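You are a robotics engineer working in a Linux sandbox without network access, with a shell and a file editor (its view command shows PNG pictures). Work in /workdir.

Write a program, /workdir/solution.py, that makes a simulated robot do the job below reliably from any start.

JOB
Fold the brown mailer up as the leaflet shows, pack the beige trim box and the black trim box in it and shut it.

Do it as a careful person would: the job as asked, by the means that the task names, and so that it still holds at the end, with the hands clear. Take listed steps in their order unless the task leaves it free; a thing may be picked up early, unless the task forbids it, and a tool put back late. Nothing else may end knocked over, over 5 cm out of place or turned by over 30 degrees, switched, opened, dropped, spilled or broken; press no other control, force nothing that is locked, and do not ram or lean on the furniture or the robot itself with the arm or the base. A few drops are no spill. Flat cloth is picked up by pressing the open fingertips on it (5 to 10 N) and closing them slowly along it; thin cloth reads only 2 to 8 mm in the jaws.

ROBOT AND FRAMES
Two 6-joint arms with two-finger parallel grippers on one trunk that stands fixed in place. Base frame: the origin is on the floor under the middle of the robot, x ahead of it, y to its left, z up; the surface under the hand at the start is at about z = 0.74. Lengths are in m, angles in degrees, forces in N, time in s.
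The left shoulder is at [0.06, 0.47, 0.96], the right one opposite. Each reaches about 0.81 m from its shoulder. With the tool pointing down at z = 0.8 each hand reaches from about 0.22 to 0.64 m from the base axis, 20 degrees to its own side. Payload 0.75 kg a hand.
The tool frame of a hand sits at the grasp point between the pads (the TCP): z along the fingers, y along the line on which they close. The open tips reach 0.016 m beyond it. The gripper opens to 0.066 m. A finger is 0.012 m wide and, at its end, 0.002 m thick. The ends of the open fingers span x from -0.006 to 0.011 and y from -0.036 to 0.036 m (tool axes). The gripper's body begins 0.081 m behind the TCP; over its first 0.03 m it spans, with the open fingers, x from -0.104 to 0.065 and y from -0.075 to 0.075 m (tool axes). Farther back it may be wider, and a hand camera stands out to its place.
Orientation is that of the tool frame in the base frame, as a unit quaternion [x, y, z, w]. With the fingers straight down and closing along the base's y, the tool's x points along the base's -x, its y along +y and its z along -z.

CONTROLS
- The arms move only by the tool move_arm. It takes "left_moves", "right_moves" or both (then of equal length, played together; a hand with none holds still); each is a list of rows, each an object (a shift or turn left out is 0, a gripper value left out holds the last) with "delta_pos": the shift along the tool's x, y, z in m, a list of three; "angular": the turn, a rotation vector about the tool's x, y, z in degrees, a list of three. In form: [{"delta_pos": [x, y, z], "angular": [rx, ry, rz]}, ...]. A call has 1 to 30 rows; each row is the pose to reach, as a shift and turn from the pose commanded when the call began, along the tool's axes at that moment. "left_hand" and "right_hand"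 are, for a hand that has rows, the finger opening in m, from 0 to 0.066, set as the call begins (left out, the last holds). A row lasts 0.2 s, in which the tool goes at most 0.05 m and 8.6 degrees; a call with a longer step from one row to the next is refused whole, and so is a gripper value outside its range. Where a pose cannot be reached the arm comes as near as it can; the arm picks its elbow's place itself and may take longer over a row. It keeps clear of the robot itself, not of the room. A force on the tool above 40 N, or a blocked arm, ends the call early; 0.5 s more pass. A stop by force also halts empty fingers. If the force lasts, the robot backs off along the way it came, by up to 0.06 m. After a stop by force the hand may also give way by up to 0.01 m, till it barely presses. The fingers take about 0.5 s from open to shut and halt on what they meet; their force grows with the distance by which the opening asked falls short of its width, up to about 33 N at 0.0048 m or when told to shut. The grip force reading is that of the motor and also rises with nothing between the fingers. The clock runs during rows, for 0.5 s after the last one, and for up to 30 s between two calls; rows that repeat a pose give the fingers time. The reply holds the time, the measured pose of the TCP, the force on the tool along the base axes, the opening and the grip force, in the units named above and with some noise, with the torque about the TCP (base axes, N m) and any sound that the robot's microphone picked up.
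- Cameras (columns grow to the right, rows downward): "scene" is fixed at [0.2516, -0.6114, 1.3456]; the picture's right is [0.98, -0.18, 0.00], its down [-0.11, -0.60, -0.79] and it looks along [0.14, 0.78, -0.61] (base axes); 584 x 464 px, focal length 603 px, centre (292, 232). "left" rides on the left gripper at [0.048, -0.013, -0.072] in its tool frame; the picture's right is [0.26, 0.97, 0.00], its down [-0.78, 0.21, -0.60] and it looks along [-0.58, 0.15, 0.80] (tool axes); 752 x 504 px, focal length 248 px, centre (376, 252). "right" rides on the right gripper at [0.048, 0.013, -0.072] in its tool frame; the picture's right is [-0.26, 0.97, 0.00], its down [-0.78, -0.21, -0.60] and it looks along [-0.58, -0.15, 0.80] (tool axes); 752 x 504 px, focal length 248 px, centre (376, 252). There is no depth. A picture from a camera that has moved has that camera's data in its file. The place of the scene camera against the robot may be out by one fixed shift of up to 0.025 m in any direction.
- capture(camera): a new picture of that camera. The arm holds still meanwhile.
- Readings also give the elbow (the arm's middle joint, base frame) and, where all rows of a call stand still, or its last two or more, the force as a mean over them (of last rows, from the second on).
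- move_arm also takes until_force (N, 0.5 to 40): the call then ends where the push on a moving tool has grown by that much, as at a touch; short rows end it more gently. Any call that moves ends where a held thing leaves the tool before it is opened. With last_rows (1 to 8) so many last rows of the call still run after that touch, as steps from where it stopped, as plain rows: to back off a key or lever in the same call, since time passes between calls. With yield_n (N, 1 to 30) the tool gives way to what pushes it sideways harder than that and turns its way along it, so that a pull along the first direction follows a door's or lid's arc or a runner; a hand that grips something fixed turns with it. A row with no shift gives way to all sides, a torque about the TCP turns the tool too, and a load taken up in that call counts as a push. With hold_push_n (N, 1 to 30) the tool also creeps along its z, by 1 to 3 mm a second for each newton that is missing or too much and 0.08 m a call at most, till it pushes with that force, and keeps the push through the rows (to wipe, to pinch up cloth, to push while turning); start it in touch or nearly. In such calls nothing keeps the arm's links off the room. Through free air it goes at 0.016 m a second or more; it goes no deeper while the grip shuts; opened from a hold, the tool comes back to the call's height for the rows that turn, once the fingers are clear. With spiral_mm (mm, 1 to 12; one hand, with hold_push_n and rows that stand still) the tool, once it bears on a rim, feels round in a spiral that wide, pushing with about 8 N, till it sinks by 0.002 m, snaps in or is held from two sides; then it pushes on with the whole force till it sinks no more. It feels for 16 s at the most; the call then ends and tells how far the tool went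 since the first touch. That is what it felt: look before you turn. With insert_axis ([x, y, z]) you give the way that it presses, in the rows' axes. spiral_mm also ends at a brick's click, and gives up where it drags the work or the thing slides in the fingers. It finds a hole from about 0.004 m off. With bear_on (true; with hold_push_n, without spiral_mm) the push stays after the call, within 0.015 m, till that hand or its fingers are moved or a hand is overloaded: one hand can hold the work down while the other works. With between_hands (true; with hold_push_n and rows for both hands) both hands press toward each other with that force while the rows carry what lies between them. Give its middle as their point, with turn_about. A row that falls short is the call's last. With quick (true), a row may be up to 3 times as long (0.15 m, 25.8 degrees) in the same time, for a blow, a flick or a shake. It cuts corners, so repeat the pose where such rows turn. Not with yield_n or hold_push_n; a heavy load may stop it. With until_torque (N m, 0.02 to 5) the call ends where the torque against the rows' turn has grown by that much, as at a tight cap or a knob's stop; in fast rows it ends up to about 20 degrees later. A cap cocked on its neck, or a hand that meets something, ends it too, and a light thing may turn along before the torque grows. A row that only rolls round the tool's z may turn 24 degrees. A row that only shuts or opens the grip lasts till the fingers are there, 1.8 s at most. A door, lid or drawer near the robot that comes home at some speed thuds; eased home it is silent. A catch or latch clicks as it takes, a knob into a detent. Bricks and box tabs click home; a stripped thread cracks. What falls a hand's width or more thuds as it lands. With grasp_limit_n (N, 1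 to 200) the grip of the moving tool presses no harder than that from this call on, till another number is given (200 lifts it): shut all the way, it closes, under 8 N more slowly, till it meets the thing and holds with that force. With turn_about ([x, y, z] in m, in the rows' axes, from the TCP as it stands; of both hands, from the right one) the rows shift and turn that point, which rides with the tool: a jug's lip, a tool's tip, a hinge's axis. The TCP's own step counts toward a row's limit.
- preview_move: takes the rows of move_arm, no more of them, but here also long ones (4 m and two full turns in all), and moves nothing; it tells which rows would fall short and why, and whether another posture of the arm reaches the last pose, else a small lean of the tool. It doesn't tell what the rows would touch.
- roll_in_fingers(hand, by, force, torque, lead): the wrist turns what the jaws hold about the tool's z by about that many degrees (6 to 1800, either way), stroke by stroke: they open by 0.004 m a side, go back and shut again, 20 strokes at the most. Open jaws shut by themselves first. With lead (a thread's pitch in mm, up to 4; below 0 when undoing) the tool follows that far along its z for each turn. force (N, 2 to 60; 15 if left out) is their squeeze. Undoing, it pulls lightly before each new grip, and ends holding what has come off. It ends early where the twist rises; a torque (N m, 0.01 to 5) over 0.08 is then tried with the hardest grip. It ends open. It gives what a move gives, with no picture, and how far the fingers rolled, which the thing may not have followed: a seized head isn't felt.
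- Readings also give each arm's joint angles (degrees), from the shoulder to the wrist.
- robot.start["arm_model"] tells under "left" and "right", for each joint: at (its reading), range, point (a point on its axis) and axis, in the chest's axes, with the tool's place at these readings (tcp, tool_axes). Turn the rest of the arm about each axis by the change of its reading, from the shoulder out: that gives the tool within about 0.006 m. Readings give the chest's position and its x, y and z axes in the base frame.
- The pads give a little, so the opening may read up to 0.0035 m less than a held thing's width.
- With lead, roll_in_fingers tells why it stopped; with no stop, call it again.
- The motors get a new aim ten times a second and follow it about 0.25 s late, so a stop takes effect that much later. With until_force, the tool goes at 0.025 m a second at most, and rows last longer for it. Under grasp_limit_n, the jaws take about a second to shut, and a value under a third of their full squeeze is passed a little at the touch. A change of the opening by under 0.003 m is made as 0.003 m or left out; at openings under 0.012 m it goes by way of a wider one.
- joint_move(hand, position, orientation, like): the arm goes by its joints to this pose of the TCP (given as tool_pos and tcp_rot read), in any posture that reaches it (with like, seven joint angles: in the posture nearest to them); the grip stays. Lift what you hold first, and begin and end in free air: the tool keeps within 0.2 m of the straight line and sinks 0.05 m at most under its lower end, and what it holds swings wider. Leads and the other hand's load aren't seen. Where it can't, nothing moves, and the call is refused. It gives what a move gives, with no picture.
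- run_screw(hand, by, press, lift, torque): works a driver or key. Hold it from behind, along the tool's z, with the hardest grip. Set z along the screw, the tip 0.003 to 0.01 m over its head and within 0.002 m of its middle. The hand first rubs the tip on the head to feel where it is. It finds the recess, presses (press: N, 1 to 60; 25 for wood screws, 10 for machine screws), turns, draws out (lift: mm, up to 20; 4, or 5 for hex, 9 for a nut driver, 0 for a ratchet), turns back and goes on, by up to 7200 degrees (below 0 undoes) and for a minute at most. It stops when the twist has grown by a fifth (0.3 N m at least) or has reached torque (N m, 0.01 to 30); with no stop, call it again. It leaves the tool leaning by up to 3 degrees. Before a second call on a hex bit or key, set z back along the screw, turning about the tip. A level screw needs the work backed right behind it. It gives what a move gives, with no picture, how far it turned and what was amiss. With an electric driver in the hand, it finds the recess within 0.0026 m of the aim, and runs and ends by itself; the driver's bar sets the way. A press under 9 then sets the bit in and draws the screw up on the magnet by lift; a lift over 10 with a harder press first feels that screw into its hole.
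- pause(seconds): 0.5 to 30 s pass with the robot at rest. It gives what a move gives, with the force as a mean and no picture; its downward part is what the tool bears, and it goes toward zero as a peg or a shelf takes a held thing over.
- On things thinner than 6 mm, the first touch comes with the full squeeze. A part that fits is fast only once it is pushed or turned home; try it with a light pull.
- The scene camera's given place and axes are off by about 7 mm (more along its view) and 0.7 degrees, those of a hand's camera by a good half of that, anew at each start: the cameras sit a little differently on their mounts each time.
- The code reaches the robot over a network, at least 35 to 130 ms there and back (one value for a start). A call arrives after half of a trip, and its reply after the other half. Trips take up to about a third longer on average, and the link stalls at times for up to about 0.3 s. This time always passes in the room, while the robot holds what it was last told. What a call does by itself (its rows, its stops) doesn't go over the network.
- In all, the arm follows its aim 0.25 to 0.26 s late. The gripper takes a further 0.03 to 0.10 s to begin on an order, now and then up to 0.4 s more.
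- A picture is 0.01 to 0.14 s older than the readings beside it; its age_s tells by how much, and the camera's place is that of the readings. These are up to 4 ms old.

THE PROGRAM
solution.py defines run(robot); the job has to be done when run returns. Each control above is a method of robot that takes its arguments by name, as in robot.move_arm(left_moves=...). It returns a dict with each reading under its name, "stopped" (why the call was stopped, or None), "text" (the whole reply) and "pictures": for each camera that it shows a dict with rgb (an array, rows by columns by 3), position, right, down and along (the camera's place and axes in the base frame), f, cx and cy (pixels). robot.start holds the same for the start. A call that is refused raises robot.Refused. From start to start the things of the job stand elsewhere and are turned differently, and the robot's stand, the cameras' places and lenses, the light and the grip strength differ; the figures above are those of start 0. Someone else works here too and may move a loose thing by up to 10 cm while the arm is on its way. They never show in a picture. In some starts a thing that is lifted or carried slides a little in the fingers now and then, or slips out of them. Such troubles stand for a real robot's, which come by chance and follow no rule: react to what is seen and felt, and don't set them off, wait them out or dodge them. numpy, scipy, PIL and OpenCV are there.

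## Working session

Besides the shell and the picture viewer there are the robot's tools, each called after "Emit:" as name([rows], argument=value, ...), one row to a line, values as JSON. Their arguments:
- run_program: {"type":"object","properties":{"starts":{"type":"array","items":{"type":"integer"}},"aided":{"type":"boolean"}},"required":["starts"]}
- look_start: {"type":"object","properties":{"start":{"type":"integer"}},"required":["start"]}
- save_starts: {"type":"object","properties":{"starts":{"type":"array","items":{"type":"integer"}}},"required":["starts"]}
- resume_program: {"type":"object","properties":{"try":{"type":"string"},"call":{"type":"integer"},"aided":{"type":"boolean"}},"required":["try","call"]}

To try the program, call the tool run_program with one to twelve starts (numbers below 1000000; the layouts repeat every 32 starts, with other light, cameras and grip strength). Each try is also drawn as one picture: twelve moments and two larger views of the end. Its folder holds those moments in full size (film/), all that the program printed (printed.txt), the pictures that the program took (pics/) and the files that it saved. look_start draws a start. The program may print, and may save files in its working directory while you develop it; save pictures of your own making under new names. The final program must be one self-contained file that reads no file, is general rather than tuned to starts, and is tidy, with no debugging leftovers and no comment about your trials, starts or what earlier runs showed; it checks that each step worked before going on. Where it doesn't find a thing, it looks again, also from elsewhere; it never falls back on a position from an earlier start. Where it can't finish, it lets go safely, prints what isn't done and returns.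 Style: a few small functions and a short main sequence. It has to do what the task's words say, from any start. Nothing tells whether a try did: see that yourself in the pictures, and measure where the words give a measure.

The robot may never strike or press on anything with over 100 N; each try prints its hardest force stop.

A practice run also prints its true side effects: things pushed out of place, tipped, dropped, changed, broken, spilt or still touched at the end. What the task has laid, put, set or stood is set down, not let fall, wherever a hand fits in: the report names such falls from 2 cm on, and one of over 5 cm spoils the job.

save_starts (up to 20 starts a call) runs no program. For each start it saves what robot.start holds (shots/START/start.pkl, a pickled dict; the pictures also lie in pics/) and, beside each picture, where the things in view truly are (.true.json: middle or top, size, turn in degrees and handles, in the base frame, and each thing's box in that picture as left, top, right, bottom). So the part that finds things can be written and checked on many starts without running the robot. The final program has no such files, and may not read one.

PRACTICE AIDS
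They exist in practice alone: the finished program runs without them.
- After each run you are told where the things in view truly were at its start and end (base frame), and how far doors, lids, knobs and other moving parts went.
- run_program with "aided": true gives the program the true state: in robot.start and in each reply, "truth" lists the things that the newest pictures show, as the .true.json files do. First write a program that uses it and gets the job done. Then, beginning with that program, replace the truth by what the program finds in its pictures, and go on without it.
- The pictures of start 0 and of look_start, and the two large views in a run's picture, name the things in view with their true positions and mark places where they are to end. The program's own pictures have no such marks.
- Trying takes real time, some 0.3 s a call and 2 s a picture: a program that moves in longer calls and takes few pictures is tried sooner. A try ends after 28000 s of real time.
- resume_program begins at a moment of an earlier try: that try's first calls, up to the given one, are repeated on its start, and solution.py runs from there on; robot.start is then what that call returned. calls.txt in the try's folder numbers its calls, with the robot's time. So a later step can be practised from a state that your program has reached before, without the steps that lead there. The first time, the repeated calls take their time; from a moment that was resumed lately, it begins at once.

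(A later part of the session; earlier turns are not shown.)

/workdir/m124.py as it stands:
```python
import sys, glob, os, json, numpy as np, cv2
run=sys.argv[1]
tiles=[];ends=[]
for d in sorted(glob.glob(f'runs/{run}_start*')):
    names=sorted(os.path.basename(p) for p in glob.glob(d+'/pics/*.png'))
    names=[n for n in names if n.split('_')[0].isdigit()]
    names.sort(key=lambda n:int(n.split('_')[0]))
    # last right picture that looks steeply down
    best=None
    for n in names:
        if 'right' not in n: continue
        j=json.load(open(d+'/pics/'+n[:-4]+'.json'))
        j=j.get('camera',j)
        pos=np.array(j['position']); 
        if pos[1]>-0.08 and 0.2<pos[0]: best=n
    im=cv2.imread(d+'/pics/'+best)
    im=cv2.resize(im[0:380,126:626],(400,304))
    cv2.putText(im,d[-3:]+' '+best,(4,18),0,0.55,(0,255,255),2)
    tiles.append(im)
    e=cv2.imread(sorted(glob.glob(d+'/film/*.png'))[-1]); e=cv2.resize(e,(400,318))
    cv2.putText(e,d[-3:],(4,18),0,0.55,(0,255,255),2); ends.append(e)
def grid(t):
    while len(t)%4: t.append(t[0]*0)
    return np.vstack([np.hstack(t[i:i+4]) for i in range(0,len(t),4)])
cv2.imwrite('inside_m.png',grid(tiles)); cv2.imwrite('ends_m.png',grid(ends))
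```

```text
truly, parts that move: brown mailer right inner wall turns from 90 (shut) to 0 (open) degrees: 0 at the start, 0 to 109 on the way, 87.6 at the end; brown mailer left outer wall turns from 90 (shut) to 0 (open) degrees: -0 at the start, -0 to 90.6 on the way, 89.6 at the end; brown mailer right wall top turns from 90 (shut) to 0 (open) degrees: 0 at the start, -0.1 to 92.9 on the way, 91.7 at the end; brown mailer left wall top turns from 90 (shut) to 0 (open) degrees: 0 at the start, -0.2 to 98.2 on the way, 91 at the end; brown mailer left back ear turns from 90 (shut) to 0 (open) degrees: 0 at the start, -24.1 to 167.1 on the way, 89.5 at the end; brown mailer left front ear turns from 90 (shut) to 0 (open) degrees: -0 at the start, -12.6 to 165.9 on the way, 89.5 at the end; brown mailer back wall turns from 90 (shut) to 0 (open) degrees: -0 at the start, -0 to 146.4 on the way, 91.1 at the end; brown mailer front wall turns from 90 (shut) to 0 (open) degrees: 0 at the start, 0 to 140.1 on the way, 89.2 at the end
pack_box: stopped in row 7 (right hand): the held thing left the tool; the commanded pose is now the measured one
The mailer is shut.

start 526: the program ran to its end; ended at 1394 s after 683 calls; force stops 0; side effects: none; picture: runs/130_start526/film.png
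truly, at the start (base frame, m): brown mailer middle [0.362, 0.132, 0.741], turned -70.0 degrees; trim box middle [0.346, -0.213, 0.75], turned 75.0 degrees; brown mailer inside top [0.366, 0.133, 0.743], turned -70.0 degrees; trim box middle [0.439, -0.205, 0.75], turned -1.0 degrees; brown mailer front wall middle [0.282, 0.103, 0.741], turned to 0.0 degrees (shut 90.0, open 0.0); brown mailer left front ear middle [0.246, 0.206, 0.741], turned to -0.0 degrees (shut 90.0, open 0.0); brown mailer left outer wall middle [0.321, 0.245, 0.741], turned to -0.0 degrees (shut 90.0, open 0.0); brown mailer back wall middle [0.442, 0.161, 0.741], turned to -0.0 degrees (shut 90.0, open 0.0); brown mailer right inner wall middle [0.427, -0.046, 0.741], turned to 0.0 degrees (shut 90.0, open 0.0); brown mailer right front ear middle [0.32, 0.001, 0.741], turned to -0.0 degrees (shut 90.0, open 0.0); brown mailer right outer wall middle [0.403, 0.019, 0.741], turned to -0.0 degrees (shut 90.0, open 0.0); brown mailer left wall top middle [0.309, 0.278, 0.741], turned to 0.0 degrees (shut 90.0, open 0.0); brown mailer left back ear middle [0.404, 0.263, 0.741], turned to 0.0 degrees (shut 90.0, open 0.0); brown mailer right wall top middle [0.415, -0.013, 0.741], turned to 0.0 degrees (shut 90.0, open 0.0); brown mailer right back ear middle [0.478, 0.059, 0.741], turned to 0.0 degrees (shut 90.0, open 0.0); brown mailer left inner wall middle [0.297, 0.31, 0.741], turned to 0.0 degrees (shut 90.0, open 0.0)
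truly, at the end (base frame, m): brown mailer right wall top middle [0.379, -0.053, 0.804], turned to 93.0 degrees (shut 90.0, open 0.0); brown mailer left wall top middle [0.392, 0.117, 0.805], turned to 85.9 degrees (shut 90.0, open 0.0); brown mailer right outer wall middle [0.379, -0.056, 0.773], turned to 89.6 degrees (shut 90.0, open 0.0); brown mailer right lid wing middle [0.381, -0.042, 0.779], turned to 97.2 degrees (shut 90.0, open 0.0); brown mailer right inner wall middle [0.38, -0.049, 0.773], turned to 86.3 degrees (shut 90.0, open 0.0); brown mailer left outer wall middle [0.392, 0.12, 0.773], turned to 89.6 degrees (shut 90.0, open 0.0); brown mailer left lid wing middle [0.392, 0.108, 0.779], turned to 92.6 degrees (shut 90.0, open 0.0); brown mailer left inner wall middle [0.392, 0.113, 0.774], turned to 93.4 degrees (shut 90.0, open 0.0); brown mailer lid middle [0.386, 0.032, 0.802], turned to 91.3 degrees (shut 90.0, open 0.0); brown mailer front wall middle [0.331, 0.036, 0.773], turned to 89.3 degrees (shut 90.0, open 0.0); leather swatch middle [0.273, 0.54, 0.758], turned -90.0 degrees; leather swatch middle [0.351, 0.54, 0.758], turned -90.0 degrees; swatch rest middle [0.39, 0.54, 0.748], turned -90.0 degrees; leather swatch middle [0.429, 0.54, 0.758], turned -90.0 degrees; leather swatch middle [0.507, 0.54, 0.758], turned -90.0 degrees; medium strap bundle middle [0.64, -0.48, 0.978], turned 2.0 degrees
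truly, parts that move: brown mailer front wall turns from 90 (shut) to 0 (open) degrees: 0 at the start, 0 to 140.6 on the way, 89.3 at the end; brown mailer left front ear turns from 90 (shut) to 0 (open) degrees: -0 at the start, -13.8 to 165.5 on the way, 89.5 at the end; brown mailer left outer wall turns from 90 (shut) to 0 (open) degrees: -0 at the start, -0.1 to 90.6 on the way, 89.6 at the end; brown mailer back wall turns from 90 (shut) to 0 (open) degrees: -0 at the start, -0 to 146.8 on the way, 91.1 at the end; brown mailer right inner wall turns from 90 (shut) to 0 (open) degrees: 0 at the start, 0 to 108.3 on the way, 86.3 at the end; brown mailer right front ear turns from 90 (shut) to 0 (open) degrees: -0 at the start, -11.8 to 165 on the way, 89.5 at the end; brown mailer right outer wall turns from 90 (shut) to 0 (open) degrees: -0 at the start, -0.1 to 91 on the way, 89.6 at the end; brown mailer left wall top turns from 90 (shut) to 0 (open) degrees: 0 at the start, -0.1 to 99.1 on the way, 85.9 at the end
The mailer is shut.
```

```bash
cd /workdir; python3 m124.py 130
```

```text
(no output)
```

View /workdir/inside_m.png

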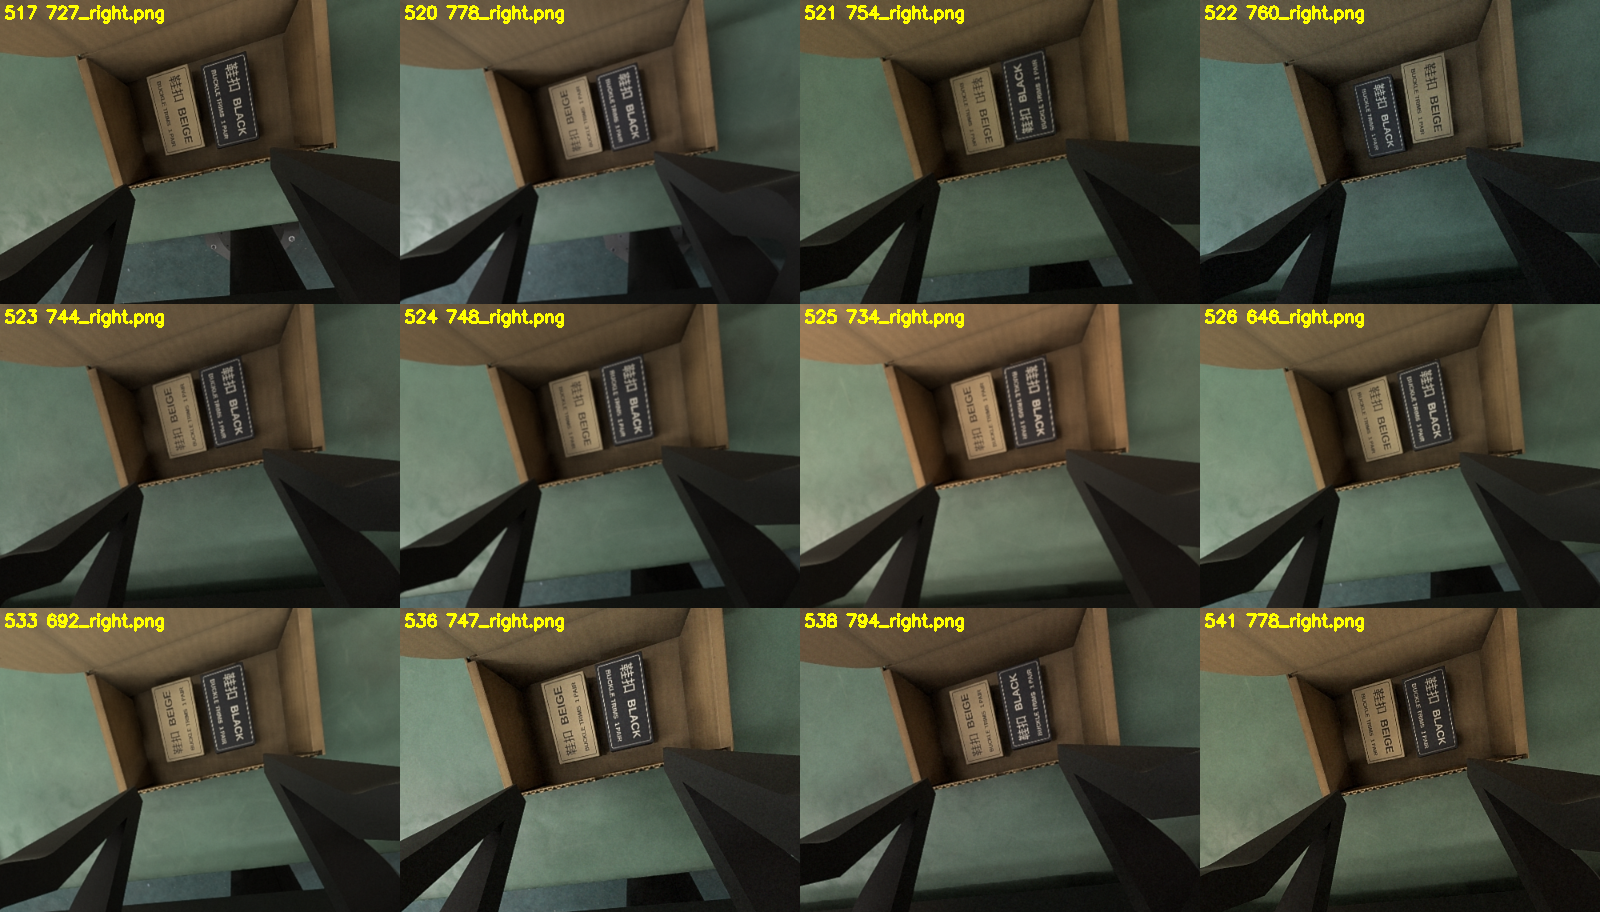

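View /workdir/ends_m.png

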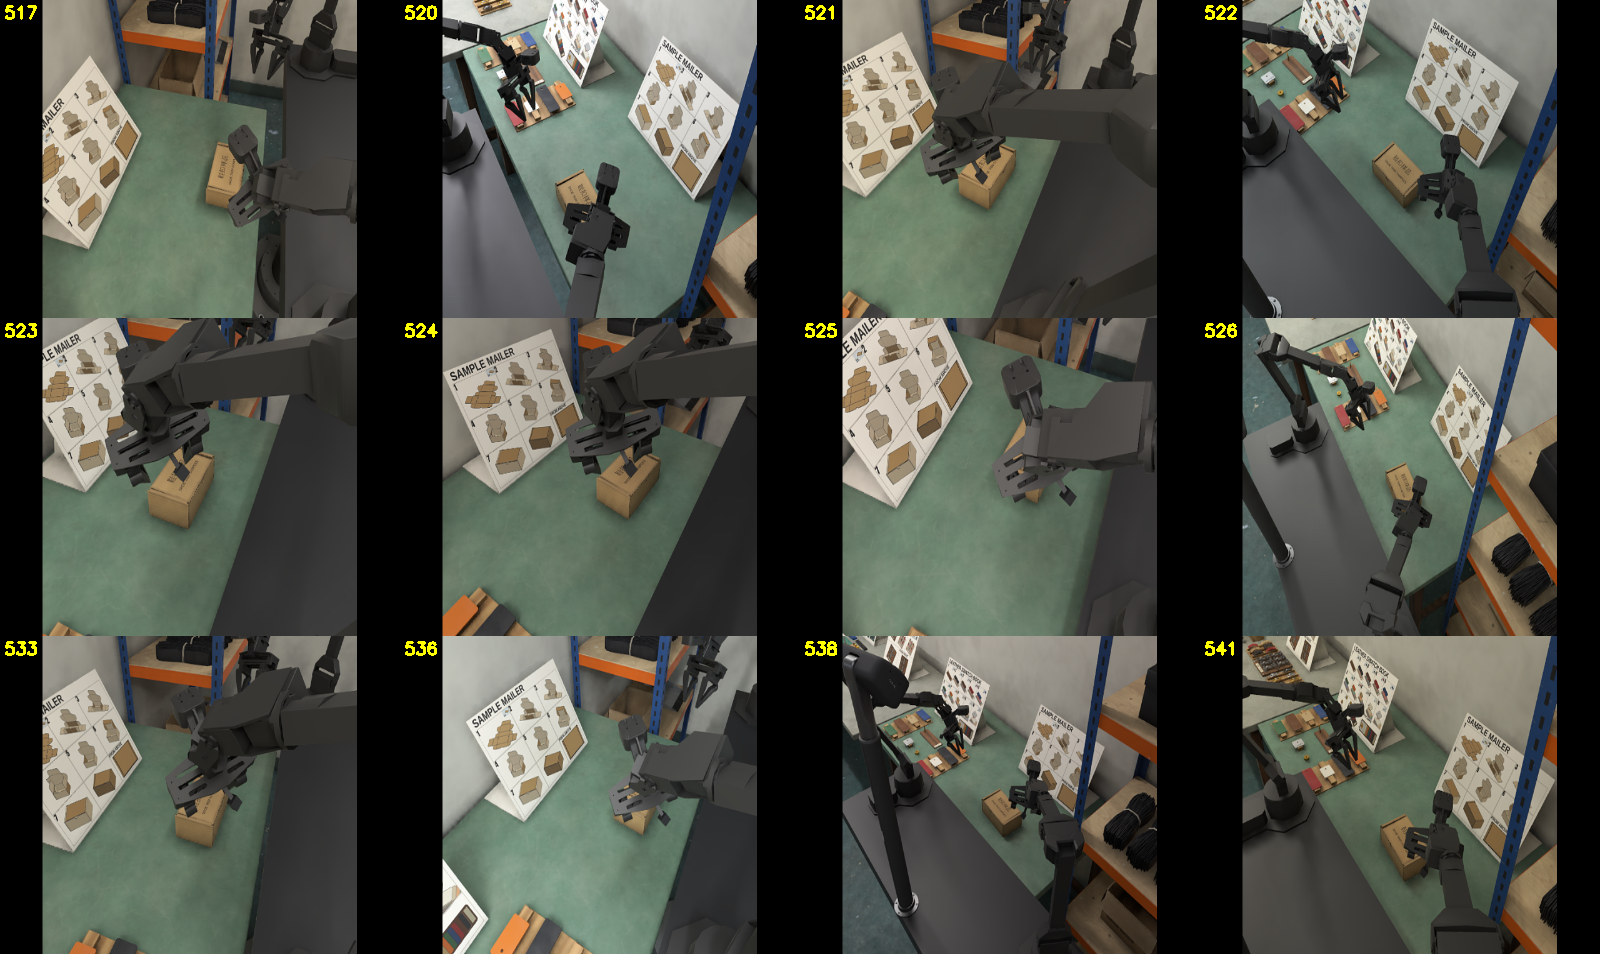

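```bash
cd /workdir; ls runs/130_start521; head -3 runs/130_start521/calls.txt | cut -c1-250; for d in runs/130_*; do echo $d clicks $(grep -c click $d/calls.txt) thuds $(grep -c thud $d/calls.txt) blocked $(grep -ci block $d/calls.txt); done; grep -n "left the tool" runs/130_start{538,524,521}/calls.txt | cut -c1-220
```

```text
calls.txt
film
film.png
pics
printed.txt
solution.py
1 0.8 s joint_move
2 1.6 s joint_move
3 7.2 s move_arm
runs/130_start517 clicks 0 thuds 0 blocked 0
runs/130_start520 clicks 0 thuds 0 blocked 0
runs/130_start521 clicks 0 thuds 0 blocked 0
runs/130_start522 clicks 0 thuds 0 blocked 0
runs/130_start523 clicks 0 thuds 0 blocked 0
runs/130_start524 clicks 0 thuds 0 blocked 0
runs/130_start525 clicks 0 thuds 0 blocked 0
runs/130_start526 clicks 0 thuds 0 blocked 0
runs/130_start533 clicks 0 thuds 0 blocked 0
runs/130_start536 clicks 0 thuds 0 blocked 0
runs/130_start538 clicks 0 thuds 0 blocked 0
runs/130_start541 clicks 0 thuds 0 blocked 0
```

```bash
cd /workdir; for s in 521 524 538; do echo $s; ls runs/130_start$s/pics | grep right.png | sort -n | tr '\n' ' '; echo; done
```

```text
521
000_right.png 011_right.png 070_right.png 073_right.png 077_right.png 082_right.png 086_right.png 091_right.png 095_right.png 100_right.png 105_right.png 108_right.png 112_right.png 115_right.png 119_right.png 122_right.png 126_right.png 142_right.png 145_right.png 150_right.png 165_right.png 169_right.png 174_right.png 193_right.png 209_right.png 224_right.png 240_right.png 261_right.png 277_right.png 297_right.png 315_right.png 332_right.png 356_right.png 373_right.png 382_right.png 407_right.png 424_right.png 457_right.png 478_right.png 495_right.png 503_right.png 548_right.png 565_right.png 621_right.png 637_right.png 641_right.png 645_right.png 648_right.png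 653_right.png 669_right.png 673_right.png 676_right.png 680_right.png 695_right.png 699_right.png 703_right.png 706_right.png 722_right.png 727_right.png 731_right.png 734_right.png 738_right.png 754_right.png 758_right.png 761_right.png 766_right.png 785_right.png 808_right.png 830_right.png 853_right.png 872_right.png 
524
000_right.png 011_right.png 068_right.png 071_right.png 075_right.png 080_right.png 084_right.png 089_right.png 092_right.png 097_right.png 102_right.png 105_right.png 109_right.png 112_right.png 116_right.png 119_right.png 124_right.png 141_right.png 145_right.png 150_right.png 169_right.png 188_right.png 203_right.png 220_right.png 235_right.png 258_right.png 274_right.png 296_right.png 317_right.png 337_right.png 356_right.png 373_right.png 395_right.png 411_right.png 420_right.png 444_right.png 477_right.png 498_right.png 507_right.png 560_right.png 577_right.png 633_right.png 649_right.png 654_right.png 658_right.png 661_right.png 665_right.png 686_right.png 691_right.png 695_right.png 698_right.png 702_right.png 718_right.png 722_right.png 726_right.png 730_right.png 748_right.png 752_right.png 755_right.png 760_right.png 784_right.png 809_right.png 831_right.png 853_right.png 
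538
000_right.png 010_right.png 069_right.png 072_right.png 076_right.png 081_right.png 085_right.png 090_right.png 093_right.png 099_right.png 104_right.png 107_right.png 111_right.png 114_right.png 118_right.png 121_right.png 126_right.png 143_right.png 146_right.png 151_right.png 172_right.png 175_right.png 180_right.png 199_right.png 203_right.png 208_right.png 227_right.png 245_right.png 264_right.png 279_right.png 297_right.png 312_right.png 335_right.png 351_right.png 373_right.png 392_right.png 413_right.png 433_right.png 451_right.png 473_right.png 490_right.png 499_right.png 526_right.png 559_right.png 580_right.png 589_right.png 645_right.png 662_right.png 714_right.png 730_right.png 734_right.png 739_right.png 742_right.png 746_right.png 764_right.png 768_right.png 771_right.png 775_right.png 794_right.png 798_right.png 801_right.png 806_right.png 823_right.png 844_right.png 866_right.png 887_right.png 910_right.png 
```

```bash
cd /workdir; python3 - <<'E'
import cv2,numpy as np
rows=[(521,[648,653,673,676]),(524,[661,665,691,698]),(538,[146,151,175,180])]
out=[]
for s,ns in rows:
    r=[]
    for n in ns:
        im=cv2.resize(cv2.imread(f'runs/130_start{s}/pics/{n}_right.png'),(400,268)); cv2.putText(im,f'{s} {n}',(4,18),0,.55,(0,255,255),2); r.append(im)
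    out.append(np.hstack(r))
cv2.imwrite('slip130_m.png',np.vstack(out))
E
```

```text
(no output)
```

View /workdir/slip130_m.png

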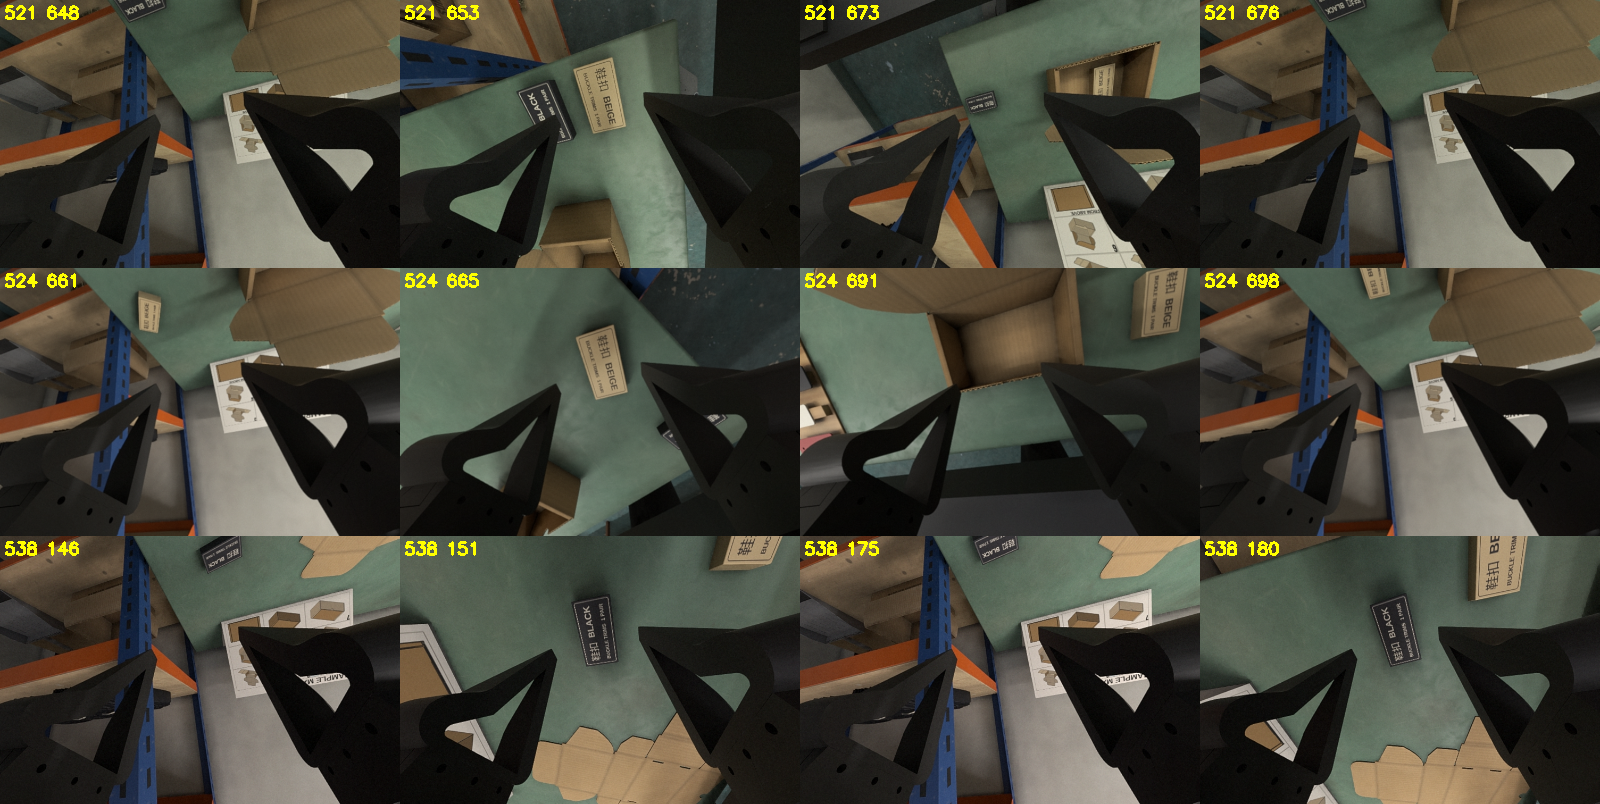

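```bash
cd /workdir; python3 - <<'E'
import cv2,numpy as np
rows=[(521,[673,680,695,703]),(521,[706,722,731,738])]
out=[]
for s,ns in rows:
    r=[]
    for n in ns:
        im=cv2.resize(cv2.imread(f'runs/130_start{s}/pics/{n}_right.png'),(400,268)); cv2.putText(im,f'{s} {n}',(4,18),0,.55,(0,255,255),2); r.append(im)
    out.append(np.hstack(r))
cv2.imwrite('slip130_m.png',np.vstack(out))
E
cmp solution.py final_v4.py && echo same
```

```text
same
```

View /workdir/slip130_m.png

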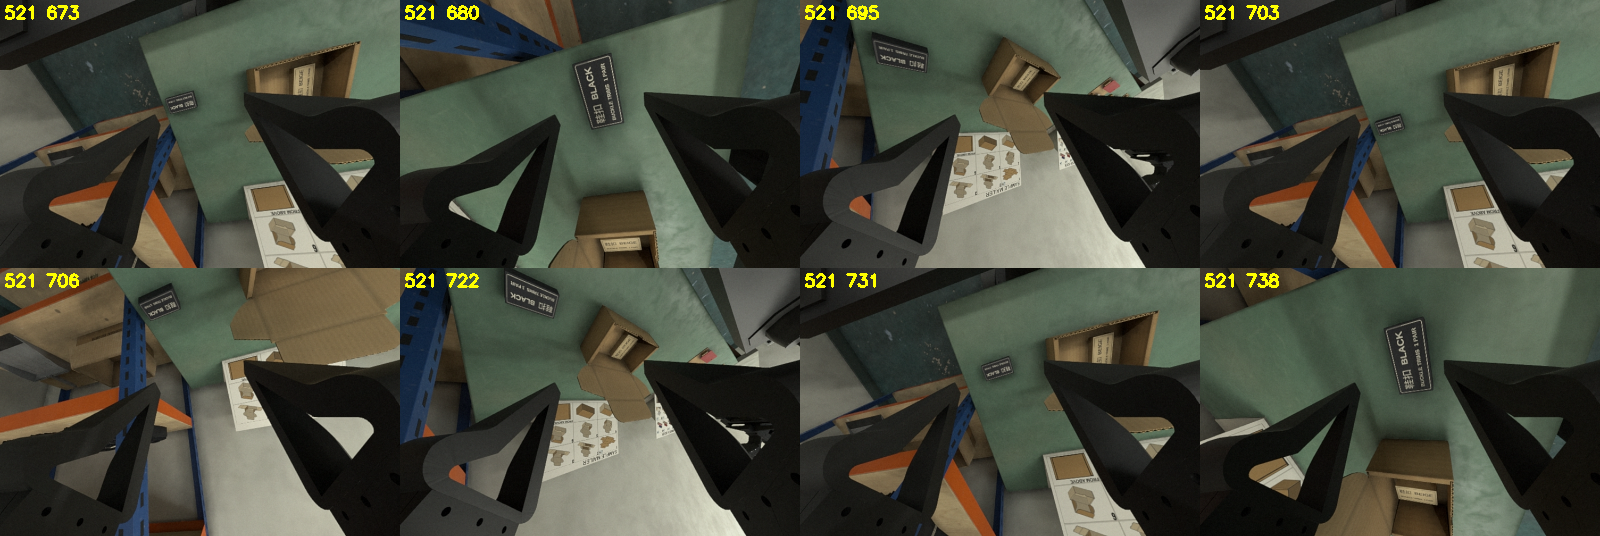

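Emit:
run_program(starts=[513,527,531,528,530,542,518,529,534,537,540,543])

```text
start 513: the program ran to its end; ended at 1648 s after 807 calls; force stops 0; side effects: none; picture: runs/131_start513/film.png
truly, at the start (base frame, m): brown mailer middle [0.408, 0.197, 0.741], turned -64.0 degrees; trim box middle [0.273, -0.027, 0.75], turned 86.0 degrees; brown mailer inside top [0.412, 0.199, 0.743], turned -64.0 degrees; trim box middle [0.45, -0.159, 0.75], turned 84.0 degrees; brown mailer front wall middle [0.331, 0.16, 0.741], turned to 0.0 degrees (shut 90.0, open 0.0); brown mailer left front ear middle [0.285, 0.258, 0.741], turned to -0.0 degrees (shut 90.0, open 0.0); brown mailer left outer wall middle [0.356, 0.305, 0.741], turned to -0.0 degrees (shut 90.0, open 0.0); brown mailer left wall top middle [0.341, 0.336, 0.741], turned to 0.0 degrees (shut 90.0, open 0.0); brown mailer back wall middle [0.485, 0.234, 0.741], turned to -0.0 degrees (shut 90.0, open 0.0); brown mailer right front ear middle [0.379, 0.062, 0.741], turned to -0.0 degrees (shut 90.0, open 0.0); brown mailer left back ear middle [0.436, 0.331, 0.741], turned to 0.0 degrees (shut 90.0, open 0.0); brown mailer left inner wall middle [0.326, 0.367, 0.741], turned to 0.0 degrees (shut 90.0, open 0.0); brown mailer right outer wall middle [0.46, 0.089, 0.741], turned to -0.0 degrees (shut 90.0, open 0.0); brown mailer right inner wall middle [0.49, 0.026, 0.741], turned to 0.0 degrees (shut 90.0, open 0.0); brown mailer right wall top middle [0.475, 0.057, 0.741], turned to 0.0 degrees (shut 90.0, open 0.0); brown mailer right back ear middle [0.531, 0.135, 0.741], turned to 0.0 degrees (shut 90.0, open 0.0)
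truly, at the end (base frame, m): brown mailer right wall top middle [0.363, 0.053, 0.804], turned to 93.6 degrees (shut 90.0, open 0.0); brown mailer left wall top middle [0.377, 0.223, 0.805], turned to 90.3 degrees (shut 90.0, open 0.0); brown mailer right outer wall middle [0.363, 0.049, 0.773], turned to 89.6 degrees (shut 90.0, open 0.0); brown mailer right lid wing middle [0.365, 0.063, 0.779], turned to 95.2 degrees (shut 90.0, open 0.0); brown mailer right inner wall middle [0.364, 0.056, 0.773], turned to 85.8 degrees (shut 90.0, open 0.0); brown mailer left outer wall middle [0.377, 0.226, 0.773], turned to 89.6 degrees (shut 90.0, open 0.0); brown mailer left lid wing middle [0.377, 0.212, 0.779], turned to 95.3 degrees (shut 90.0, open 0.0); brown mailer left inner wall middle [0.377, 0.219, 0.774], turned to 89.0 degrees (shut 90.0, open 0.0); brown mailer lid middle [0.371, 0.138, 0.802], turned to 91.3 degrees (shut 90.0, open 0.0); brown mailer front wall middle [0.316, 0.142, 0.773], turned to 89.2 degrees (shut 90.0, open 0.0); brown mailer tuck flap middle [0.319, 0.142, 0.772], turned to 88.3 degrees (shut 90.0, open 0.0); brown mailer back wall middle [0.423, 0.133, 0.773], turned to 91.1 degrees (shut 90.0, open 0.0); leather swatch middle [0.273, 0.64, 0.758], turned -90.0 degrees; leather swatch middle [0.351, 0.64, 0.758], turned -90.0 degrees; swatch rest middle [0.39, 0.64, 0.748], turned -90.0 degrees; leather swatch middle [0.429, 0.64, 0.758], turned -90.0 degrees
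truly, parts that move: brown mailer front wall turns from 90 (shut) to 0 (open) degrees: 0 at the start, 0 to 141.6 on the way, 89.2 at the end; brown mailer left front ear turns from 90 (shut) to 0 (open) degrees: -0 at the start, -16.1 to 165.1 on the way, 89.5 at the end; brown mailer left outer wall turns from 90 (shut) to 0 (open) degrees: -0 at the start, -0.1 to 90.6 on the way, 89.6 at the end; brown mailer left wall top turns from 90 (shut) to 0 (open) degrees: 0 at the start, -0.4 to 99.1 on the way, 90.3 at the end; brown mailer back wall turns from 90 (shut) to 0 (open) degrees: -0 at the start, -0 to 147.1 on the way, 91.1 at the end; brown mailer right front ear turns from 90 (shut) to 0 (open) degrees: -0 at the start, -13.8 to 163.9 on the way, 89.5 at the end; brown mailer left back ear turns from 90 (shut) to 0 (open) degrees: 0 at the start, -26.1 to 165.7 on the way, 89.5 at the end; brown mailer left inner wall turns from 90 (shut) to 0 (open) degrees: 0 at the start, 0 to 107.3 on the way, 89 at the end
set_aside: the box is not in the jaws
set_aside: the box had to be drawn nearer first
The mailer is shut.

start 527: the program ran to its end; ended at 1717 s after 807 calls; force stops 0; side effects: none; picture: runs/131_start527/film.png
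truly, at the start (base frame, m): brown mailer middle [0.331, 0.123, 0.741], turned -84.0 degrees; trim box middle [0.568, -0.109, 0.75], turned -69.0 degrees; brown mailer inside top [0.335, 0.124, 0.743], turned -84.0 degrees; trim box middle [0.523, -0.224, 0.75], turned 166.0 degrees; brown mailer back wall middle [0.416, 0.132, 0.741], turned to -0.0 degrees (shut 90.0, open 0.0); brown mailer left back ear middle [0.403, 0.24, 0.741], turned to 0.0 degrees (shut 90.0, open 0.0); brown mailer lid middle [0.499, 0.141, 0.741], turned to -0.0 degrees (shut 90.0, open 0.0); brown mailer right back ear middle [0.426, 0.024, 0.741], turned to 0.0 degrees (shut 90.0, open 0.0); brown mailer left outer wall middle [0.318, 0.242, 0.741], turned to -0.0 degrees (shut 90.0, open 0.0); brown mailer left lid wing middle [0.488, 0.241, 0.741], turned to 0.0 degrees (shut 90.0, open 0.0); brown mailer right outer wall middle [0.344, 0.004, 0.741], turned to -0.0 degrees (shut 90.0, open 0.0); brown mailer front wall middle [0.246, 0.114, 0.741], turned to -0.0 degrees (shut 90.0, open 0.0); brown mailer right lid wing middle [0.51, 0.042, 0.741], turned to 0.0 degrees (shut 90.0, open 0.0); brown mailer left wall top middle [0.314, 0.277, 0.741], turned to 0.0 degrees (shut 90.0, open 0.0); brown mailer right wall top middle [0.347, -0.031, 0.741], turned to 0.0 degrees (shut 90.0, open 0.0); brown mailer left front ear middle [0.235, 0.222, 0.741], turned to -0.0 degrees (shut 90.0, open 0.0)
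truly, at the end (base frame, m): brown mailer right wall top middle [0.38, -0.05, 0.805], turned to 90.1 degrees (shut 90.0, open 0.0); brown mailer left wall top middle [0.378, 0.12, 0.805], turned to 90.0 degrees (shut 90.0, open 0.0); brown mailer right outer wall middle [0.38, -0.053, 0.773], turned to 89.6 degrees (shut 90.0, open 0.0); brown mailer left outer wall middle [0.378, 0.124, 0.773], turned to 89.6 degrees (shut 90.0, open 0.0); brown mailer right lid wing middle [0.381, -0.04, 0.779], turned to 94.2 degrees (shut 90.0, open 0.0); brown mailer left lid wing middle [0.379, 0.111, 0.779], turned to 93.0 degrees (shut 90.0, open 0.0); brown mailer right inner wall middle [0.38, -0.046, 0.774], turned to 89.2 degrees (shut 90.0, open 0.0); brown mailer left inner wall middle [0.378, 0.117, 0.774], turned to 89.3 degrees (shut 90.0, open 0.0); brown mailer lid middle [0.38, 0.035, 0.802], turned to 91.3 degrees (shut 90.0, open 0.0); brown mailer front wall middle [0.325, 0.035, 0.773], turned to 89.3 degrees (shut 90.0, open 0.0); brown mailer back wall middle [0.433, 0.036, 0.773], turned to 91.1 degrees (shut 90.0, open 0.0); leather swatch middle [0.323, 0.54, 0.758], turned -90.0 degrees; leather swatch middle [0.401, 0.54, 0.758], turned -90.0 degrees; swatch rest middle [0.44, 0.54, 0.748], turned -90.0 degrees; leather swatch middle [0.479, 0.54, 0.758], turned -90.0 degrees; leather swatch middle [0.557, 0.54, 0.758], turned -90.0 degrees
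truly, parts that move: brown mailer back wall turns from 90 (shut) to 0 (open) degrees: -0 at the start, -0 to 146.8 on the way, 91.1 at the end; brown mailer left back ear turns from 90 (shut) to 0 (open) degrees: 0 at the start, -25.3 to 165.8 on the way, 89.5 at the end; brown mailer lid turns from 90 (shut) to 0 (open) degrees: -0 at the start, -8.1 to 91.4 on the way, 91.3 at the end; brown mailer right back ear turns from 90 (shut) to 0 (open) degrees: 0 at the start, -24.6 to 163.6 on the way, 89.6 at the end; brown mailer left outer wall turns from 90 (shut) to 0 (open) degrees: -0 at the start, -0 to 90.6 on the way, 89.6 at the end; brown mailer left lid wing turns from 90 (shut) to 0 (open) degrees: 0 at the start, 0 to 166.9 on the way, 93 at the end; brown mailer right outer wall turns from 90 (shut) to 0 (open) degrees: -0 at the start, -0.1 to 91 on the way, 89.6 at the end; brown mailer front wall turns from 90 (shut) to 0 (open) degrees: -0 at the start, -0 to 139.6 on the way, 89.3 at the end
The mailer is shut.

start 531: the program ran to its end; ended at 1579 s after 780 calls; force stops 0; side effects: none; picture: runs/131_start531/film.png
truly, at the start (base frame, m): brown mailer middle [0.251, 0.096, 0.741], turned -116.0 degrees; trim box middle [0.358, -0.185, 0.75], turned -106.0 degrees; brown mailer inside top [0.254, 0.094, 0.743], turned -116.0 degrees; trim box middle [0.455, -0.153, 0.75], turned -142.0 degrees; brown mailer right lid wing middle [0.359, -0.069, 0.741], turned to 0.0 degrees (shut 90.0, open 0.0); brown mailer right back ear middle [0.278, -0.039, 0.741], turned to 0.0 degrees (shut 90.0, open 0.0); brown mailer left back ear middle [0.374, 0.157, 0.741], turned to 0.0 degrees (shut 90.0, open 0.0); brown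 mailer back wall middle [0.328, 0.058, 0.741], turned to -0.0 degrees (shut 90.0, open 0.0); brown mailer left outer wall middle [0.304, 0.204, 0.741], turned to -0.0 degrees (shut 90.0, open 0.0); brown mailer left wall top middle [0.319, 0.235, 0.741], turned to 0.0 degrees (shut 90.0, open 0.0); brown mailer left lid wing middle [0.447, 0.111, 0.741], turned to 0.0 degrees (shut 90.0, open 0.0); brown mailer lid middle [0.403, 0.021, 0.741], turned to -0.0 degrees (shut 90.0, open 0.0); brown mailer right inner wall middle [0.167, -0.073, 0.741], turned to 0.0 degrees (shut 90.0, open 0.0); brown mailer right wall top middle [0.182, -0.043, 0.741], turned to 0.0 degrees (shut 90.0, open 0.0); brown mailer left inner wall middle [0.334, 0.266, 0.741], turned to 0.0 degrees (shut 90.0, open 0.0); brown mailer right outer wall middle [0.198, -0.011, 0.741], turned to -0.0 degrees (shut 90.0, open 0.0)
truly, at the end (base frame, m): brown mailer right wall top middle [0.365, 0.0, 0.804], turned to 92.9 degrees (shut 90.0, open 0.0); brown mailer left wall top middle [0.382, 0.17, 0.805], turned to 89.9 degrees (shut 90.0, open 0.0); brown mailer right outer wall middle [0.364, -0.003, 0.773], turned to 89.6 degrees (shut 90.0, open 0.0); brown mailer right lid wing middle [0.367, 0.011, 0.779], turned to 97.2 degrees (shut 90.0, open 0.0); brown mailer right inner wall middle [0.365, 0.004, 0.773], turned to 86.5 degrees (shut 90.0, open 0.0); brown mailer left outer wall middle [0.382, 0.173, 0.773], turned to 89.6 degrees (shut 90.0, open 0.0); brown mailer left lid wing middle [0.382, 0.159, 0.779], turned to 95.7 degrees (shut 90.0, open 0.0); brown mailer left inner wall middle [0.382, 0.166, 0.774], turned to 89.5 degrees (shut 90.0, open 0.0); brown mailer lid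 middle [0.374, 0.085, 0.802], turned to 91.4 degrees (shut 90.0, open 0.0); brown mailer front wall middle [0.319, 0.09, 0.773], turned to 89.3 degrees (shut 90.0, open 0.0); brown mailer tuck flap middle [0.322, 0.09, 0.772], turned to 88.2 degrees (shut 90.0, open 0.0); brown mailer back wall middle [0.427, 0.08, 0.773], turned to 91.1 degrees (shut 90.0, open 0.0); leather swatch middle [0.301, 0.59, 0.758], turned -90.0 degrees; leather swatch middle [0.223, 0.59, 0.758], turned -90.0 degrees; swatch rest middle [0.34, 0.59, 0.748], turned -90.0 degrees; medium strap bundle middle [0.59, -0.43, 0.978], turned 2.0 degrees
truly, parts that move: brown mailer right lid wing turns from 90 (shut) to 0 (open) degrees: 0 at the start, 0 to 167.5 on the way, 97.2 at the end; brown mailer right back ear turns from 90 (shut) to 0 (open) degrees: 0 at the start, -27.8 to 166.6 on the way, 89.6 at the end; brown mailer left back ear turns from 90 (shut) to 0 (open) degrees: 0 at the start, -28.4 to 166.7 on the way, 89.5 at the end; brown mailer back wall turns from 90 (shut) to 0 (open) degrees: -0 at the start, -0 to 148.4 on the way, 91.1 at the end; brown mailer left outer wall turns from 90 (shut) to 0 (open) degrees: -0 at the start, -0.1 to 90.7 on the way, 89.6 at the end; brown mailer left wall top turns from 90 (shut) to 0 (open) degrees: 0 at the start, -0.3 to 99 on the way, 89.9 at the end; brown mailer left lid wing turns from 90 (shut) to 0 (open) degrees: 0 at the start, 0 to 164.7 on the way, 95.7 at the end; brown mailer lid turns from 90 (shut) to 0 (open) degrees: -0 at the start, -8.9 to 91.4 on the way, 91.4 at the end
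The mailer is shut.

start 528: the program ran to its end; ended at 1563 s after 730 calls; force stops 0; side effects: none; picture: runs/131_start528/film.png
truly, at the start (base frame, m): brown mailer middle [0.264, 0.039, 0.741], turned -70.0 degrees; trim box middle [0.491, -0.092, 0.75], turned 123.0 degrees; brown mailer inside top [0.268, 0.04, 0.743], turned -70.0 degrees; trim box middle [0.456, -0.331, 0.75], turned 160.0 degrees; brown mailer back wall middle [0.344, 0.068, 0.741], turned to -0.0 degrees (shut 90.0, open 0.0); brown mailer right inner wall middle [0.329, -0.139, 0.741], turned to 0.0 degrees (shut 90.0, open 0.0); brown mailer left back ear middle [0.306, 0.17, 0.741], turned to 0.0 degrees (shut 90.0, open 0.0); brown mailer lid middle [0.423, 0.097, 0.741], turned to -0.0 degrees (shut 90.0, open 0.0); brown mailer right wall top middle [0.317, -0.106, 0.741], turned to 0.0 degrees (shut 90.0, open 0.0); brown mailer left lid wing middle [0.389, 0.191, 0.741], turned to 0.0 degrees (shut 90.0, open 0.0); brown mailer left outer wall middle [0.223, 0.152, 0.741], turned to -0.0 degrees (shut 90.0, open 0.0); brown mailer right outer wall middle [0.305, -0.074, 0.741], turned to -0.0 degrees (shut 90.0, open 0.0); brown mailer right back ear middle [0.38, -0.034, 0.741], turned to 0.0 degrees (shut 90.0, open 0.0); brown mailer right lid wing middle [0.458, 0.003, 0.741], turned to 0.0 degrees (shut 90.0, open 0.0); brown mailer left wall top middle [0.211, 0.185, 0.741], turned to 0.0 degrees (shut 90.0, open 0.0); brown mailer tuck flap middle [0.499, 0.124, 0.741], turned to -0.0 degrees (shut 90.0, open 0.0)
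truly, at the end (base frame, m): brown mailer right wall top middle [0.372, -0.043, 0.805], turned to 88.5 degrees (shut 90.0, open 0.0); brown mailer left wall top middle [0.373, 0.127, 0.805], turned to 90.3 degrees (shut 90.0, open 0.0); brown mailer right outer wall middle [0.372, -0.047, 0.773], turned to 89.6 degrees (shut 90.0, open 0.0); brown mailer left outer wall middle [0.373, 0.13, 0.773], turned to 89.6 degrees (shut 90.0, open 0.0); brown mailer right lid wing middle [0.373, -0.033, 0.779], turned to 94.9 degrees (shut 90.0, open 0.0); brown mailer right inner wall middle [0.372, -0.04, 0.774], turned to 90.9 degrees (shut 90.0, open 0.0); brown mailer left lid wing middle [0.375, 0.117, 0.779], turned to 94.2 degrees (shut 90.0, open 0.0); brown mailer left inner wall middle [0.373, 0.123, 0.774], turned to 89.1 degrees (shut 90.0, open 0.0); leather swatch middle [0.301, 0.44, 0.758], turned -90.0 degrees; brown mailer lid middle [0.373, 0.042, 0.802], turned to 91.3 degrees (shut 90.0, open 0.0); leather swatch middle [0.223, 0.44, 0.758], turned -90.0 degrees; leather swatch middle [0.379, 0.44, 0.758], turned -90.0 degrees; swatch rest middle [0.34, 0.44, 0.748], turned -90.0 degrees; brown mailer front wall middle [0.318, 0.042, 0.773], turned to 89.2 degrees (shut 90.0, open 0.0); brown mailer tuck flap middle [0.321, 0.042, 0.772], turned to 88.3 degrees (shut 90.0, open 0.0); brown mailer back wall middle [0.426, 0.041, 0.773], turned to 91.1 degrees (shut 90.0, open 0.0)
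truly, parts that move: brown mailer back wall turns from 90 (shut) to 0 (open) degrees: -0 at the start, -0 to 146.7 on the way, 91.1 at the end; brown mailer right inner wall turns from 90 (shut) to 0 (open) degrees: 0 at the start, 0 to 110.9 on the way, 90.9 at the end; brown mailer left back ear turns from 90 (shut) to 0 (open) degrees: 0 at the start, -24.9 to 165.4 on the way, 89.5 at the end; brown mailer lid turns from 90 (shut) to 0 (open) degrees: -0 at the start, -8.8 to 91.3 on the way, 91.3 at the end; brown mailer right wall top turns from 90 (shut) to 0 (open) degrees: 0 at the start, -0.1 to 92.9 on the way, 88.5 at the end; brown mailer left lid wing turns from 90 (shut) to 0 (open) degrees: 0 at the start, 0 to 167.5 on the way, 94.2 at the end; brown mailer left outer wall turns from 90 (shut) to 0 (open) degrees: -0 at the start, -0.1 to 90.6 on the way, 89.6 at the end; brown mailer right outer wall turns from 90 (shut) to 0 (open) degrees: -0 at the start, -0.1 to 91 on the way, 89.6 at the end
The mailer is shut.

start 530: the program ran to its end; ended at 1574 s after 777 calls; force stops 0; side effects: none; picture: runs/131_start530/film.png
truly, at the start (base frame, m): brown mailer middle [0.35, 0.003, 0.741], turned -99.0 degrees; trim box middle [0.355, -0.294, 0.75], turned -82.0 degrees; brown mailer inside top [0.354, 0.003, 0.743], turned -99.0 degrees; trim box middle [0.471, -0.305, 0.75], turned 148.0 degrees; brown mailer left outer wall middle [0.368, 0.122, 0.741], turned to -0.0 degrees (shut 90.0, open 0.0); brown mailer front wall middle [0.265, 0.017, 0.741], turned to 0.0 degrees (shut 90.0, open 0.0); brown mailer back wall middle [0.434, -0.01, 0.741], turned to -0.0 degrees (shut 90.0, open 0.0); brown mailer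 left front ear middle [0.283, 0.124, 0.741], turned to -0.0 degrees (shut 90.0, open 0.0); brown mailer left back ear middle [0.449, 0.098, 0.741], turned to 0.0 degrees (shut 90.0, open 0.0); brown mailer left wall top middle [0.373, 0.156, 0.741], turned to 0.0 degrees (shut 90.0, open 0.0); brown mailer left inner wall middle [0.379, 0.19, 0.741], turned to 0.0 degrees (shut 90.0, open 0.0); brown mailer right outer wall middle [0.331, -0.115, 0.741], turned to -0.0 degrees (shut 90.0, open 0.0); brown mailer right front ear middle [0.25, -0.091, 0.741], turned to -0.0 degrees (shut 90.0, open 0.0); brown mailer right back ear middle [0.416, -0.117, 0.741], turned to 0.0 degrees (shut 90.0, open 0.0); brown mailer lid middle [0.517, -0.023, 0.741], turned to -0.0 degrees (shut 90.0, open 0.0); brown mailer left lid wing middle [0.533, 0.076, 0.741], turned to 0.0 degrees (shut 90.0, open 0.0)
truly, at the end (base frame, m): brown mailer right wall top middle [0.378, -0.043, 0.805], turned to 89.6 degrees (shut 90.0, open 0.0); brown mailer left wall top middle [0.384, 0.127, 0.805], turned to 90.1 degrees (shut 90.0, open 0.0); brown mailer right outer wall middle [0.378, -0.047, 0.773], turned to 89.6 degrees (shut 90.0, open 0.0); brown mailer right lid wing middle [0.379, -0.033, 0.779], turned to 94.8 degrees (shut 90.0, open 0.0); brown mailer right inner wall middle [0.378, -0.04, 0.774], turned to 89.7 degrees (shut 90.0, open 0.0); brown mailer left outer wall middle [0.384, 0.13, 0.773], turned to 89.6 degrees (shut 90.0, open 0.0); brown mailer left inner wall middle [0.384, 0.123, 0.774], turned to 89.3 degrees (shut 90.0, open 0.0); brown mailer left lid wing middle [0.385, 0.114, 0.779], turned to 100.8 degrees (shut 90.0, open 0.0); leather swatch middle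 [0.323, 0.44, 0.758], turned -90.0 degrees; brown mailer lid middle [0.381, 0.042, 0.802], turned to 91.3 degrees (shut 90.0, open 0.0); brown mailer front wall middle [0.327, 0.044, 0.773], turned to 89.3 degrees (shut 90.0, open 0.0); leather swatch middle [0.401, 0.44, 0.758], turned -90.0 degrees; brown mailer back wall middle [0.434, 0.04, 0.773], turned to 91.1 degrees (shut 90.0, open 0.0); swatch rest middle [0.44, 0.44, 0.748], turned -90.0 degrees; leather swatch middle [0.479, 0.44, 0.758], turned -90.0 degrees; leather swatch middle [0.557, 0.44, 0.758], turned -90.0 degrees
truly, parts that move: brown mailer left outer wall turns from 90 (shut) to 0 (open) degrees: -0 at the start, -0 to 90.7 on the way, 89.6 at the end; brown mailer front wall turns from 90 (shut) to 0 (open) degrees: 0 at the start, 0 to 139.9 on the way, 89.3 at the end; brown mailer back wall turns from 90 (shut) to 0 (open) degrees: -0 at the start, -0 to 147 on the way, 91.1 at the end; brown mailer left front ear turns from 90 (shut) to 0 (open) degrees: -0 at the start, -12.3 to 166.5 on the way, 89.5 at the end; brown mailer left back ear turns from 90 (shut) to 0 (open) degrees: 0 at the start, -25.8 to 165.6 on the way, 89.5 at the end; brown mailer left wall top turns from 90 (shut) to 0 (open) degrees: 0 at the start, -0.2 to 99 on the way, 90.1 at the end; brown mailer left inner wall turns from 90 (shut) to 0 (open) degrees: 0 at the start, 0 to 109.9 on the way, 89.3 at the end; brown mailer right outer wall turns from 90 (shut) to 0 (open) degrees: -0 at the start, -0.1 to 90.9 on the way, 89.6 at the end
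The mailer is shut.

start 542: the program ran to its end; ended at 1491 s after 715 calls; force stops 0; side effects: none; picture: runs/131_start542/film.png
truly, at the start (base frame, m): brown mailer middle [0.321, -0.024, 0.741], turned -93.0 degrees; trim box middle [0.307, -0.342, 0.75], turned -115.0 degrees; brown mailer inside top [0.325, -0.024, 0.743], turned -93.0 degrees; trim box middle [0.462, -0.269, 0.75], turned -169.0 degrees; brown mailer front wall middle [0.236, -0.02, 0.741], turned to 0.0 degrees (shut 90.0, open 0.0); brown mailer left front ear middle [0.242, 0.089, 0.741], turned to -0.0 degrees (shut 90.0, open 0.0); brown mailer left outer wall middle [0.327, 0.096, 0.741], turned to -0.0 degrees (shut 90.0, open 0.0); brown mailer left wall top middle [0.328, 0.131, 0.741], turned to 0.0 degrees (shut 90.0, open 0.0); brown mailer back wall middle [0.407, -0.027, 0.741], turned to -0.0 degrees (shut 90.0, open 0.0); brown mailer left back ear middle [0.41, 0.081, 0.741], turned to 0.0 degrees (shut 90.0, open 0.0); brown mailer right front ear middle [0.233, -0.128, 0.741], turned to -0.0 degrees (shut 90.0, open 0.0); brown mailer right outer wall middle [0.316, -0.143, 0.741], turned to -0.0 degrees (shut 90.0, open 0.0); brown mailer left inner wall middle [0.33, 0.165, 0.741], turned to 0.0 degrees (shut 90.0, open 0.0); brown mailer right back ear middle [0.401, -0.136, 0.741], turned to 0.0 degrees (shut 90.0, open 0.0); brown mailer right wall top middle [0.315, -0.178, 0.741], turned to 0.0 degrees (shut 90.0, open 0.0); brown mailer lid middle [0.491, -0.031, 0.741], turned to -0.0 degrees (shut 90.0, open 0.0)
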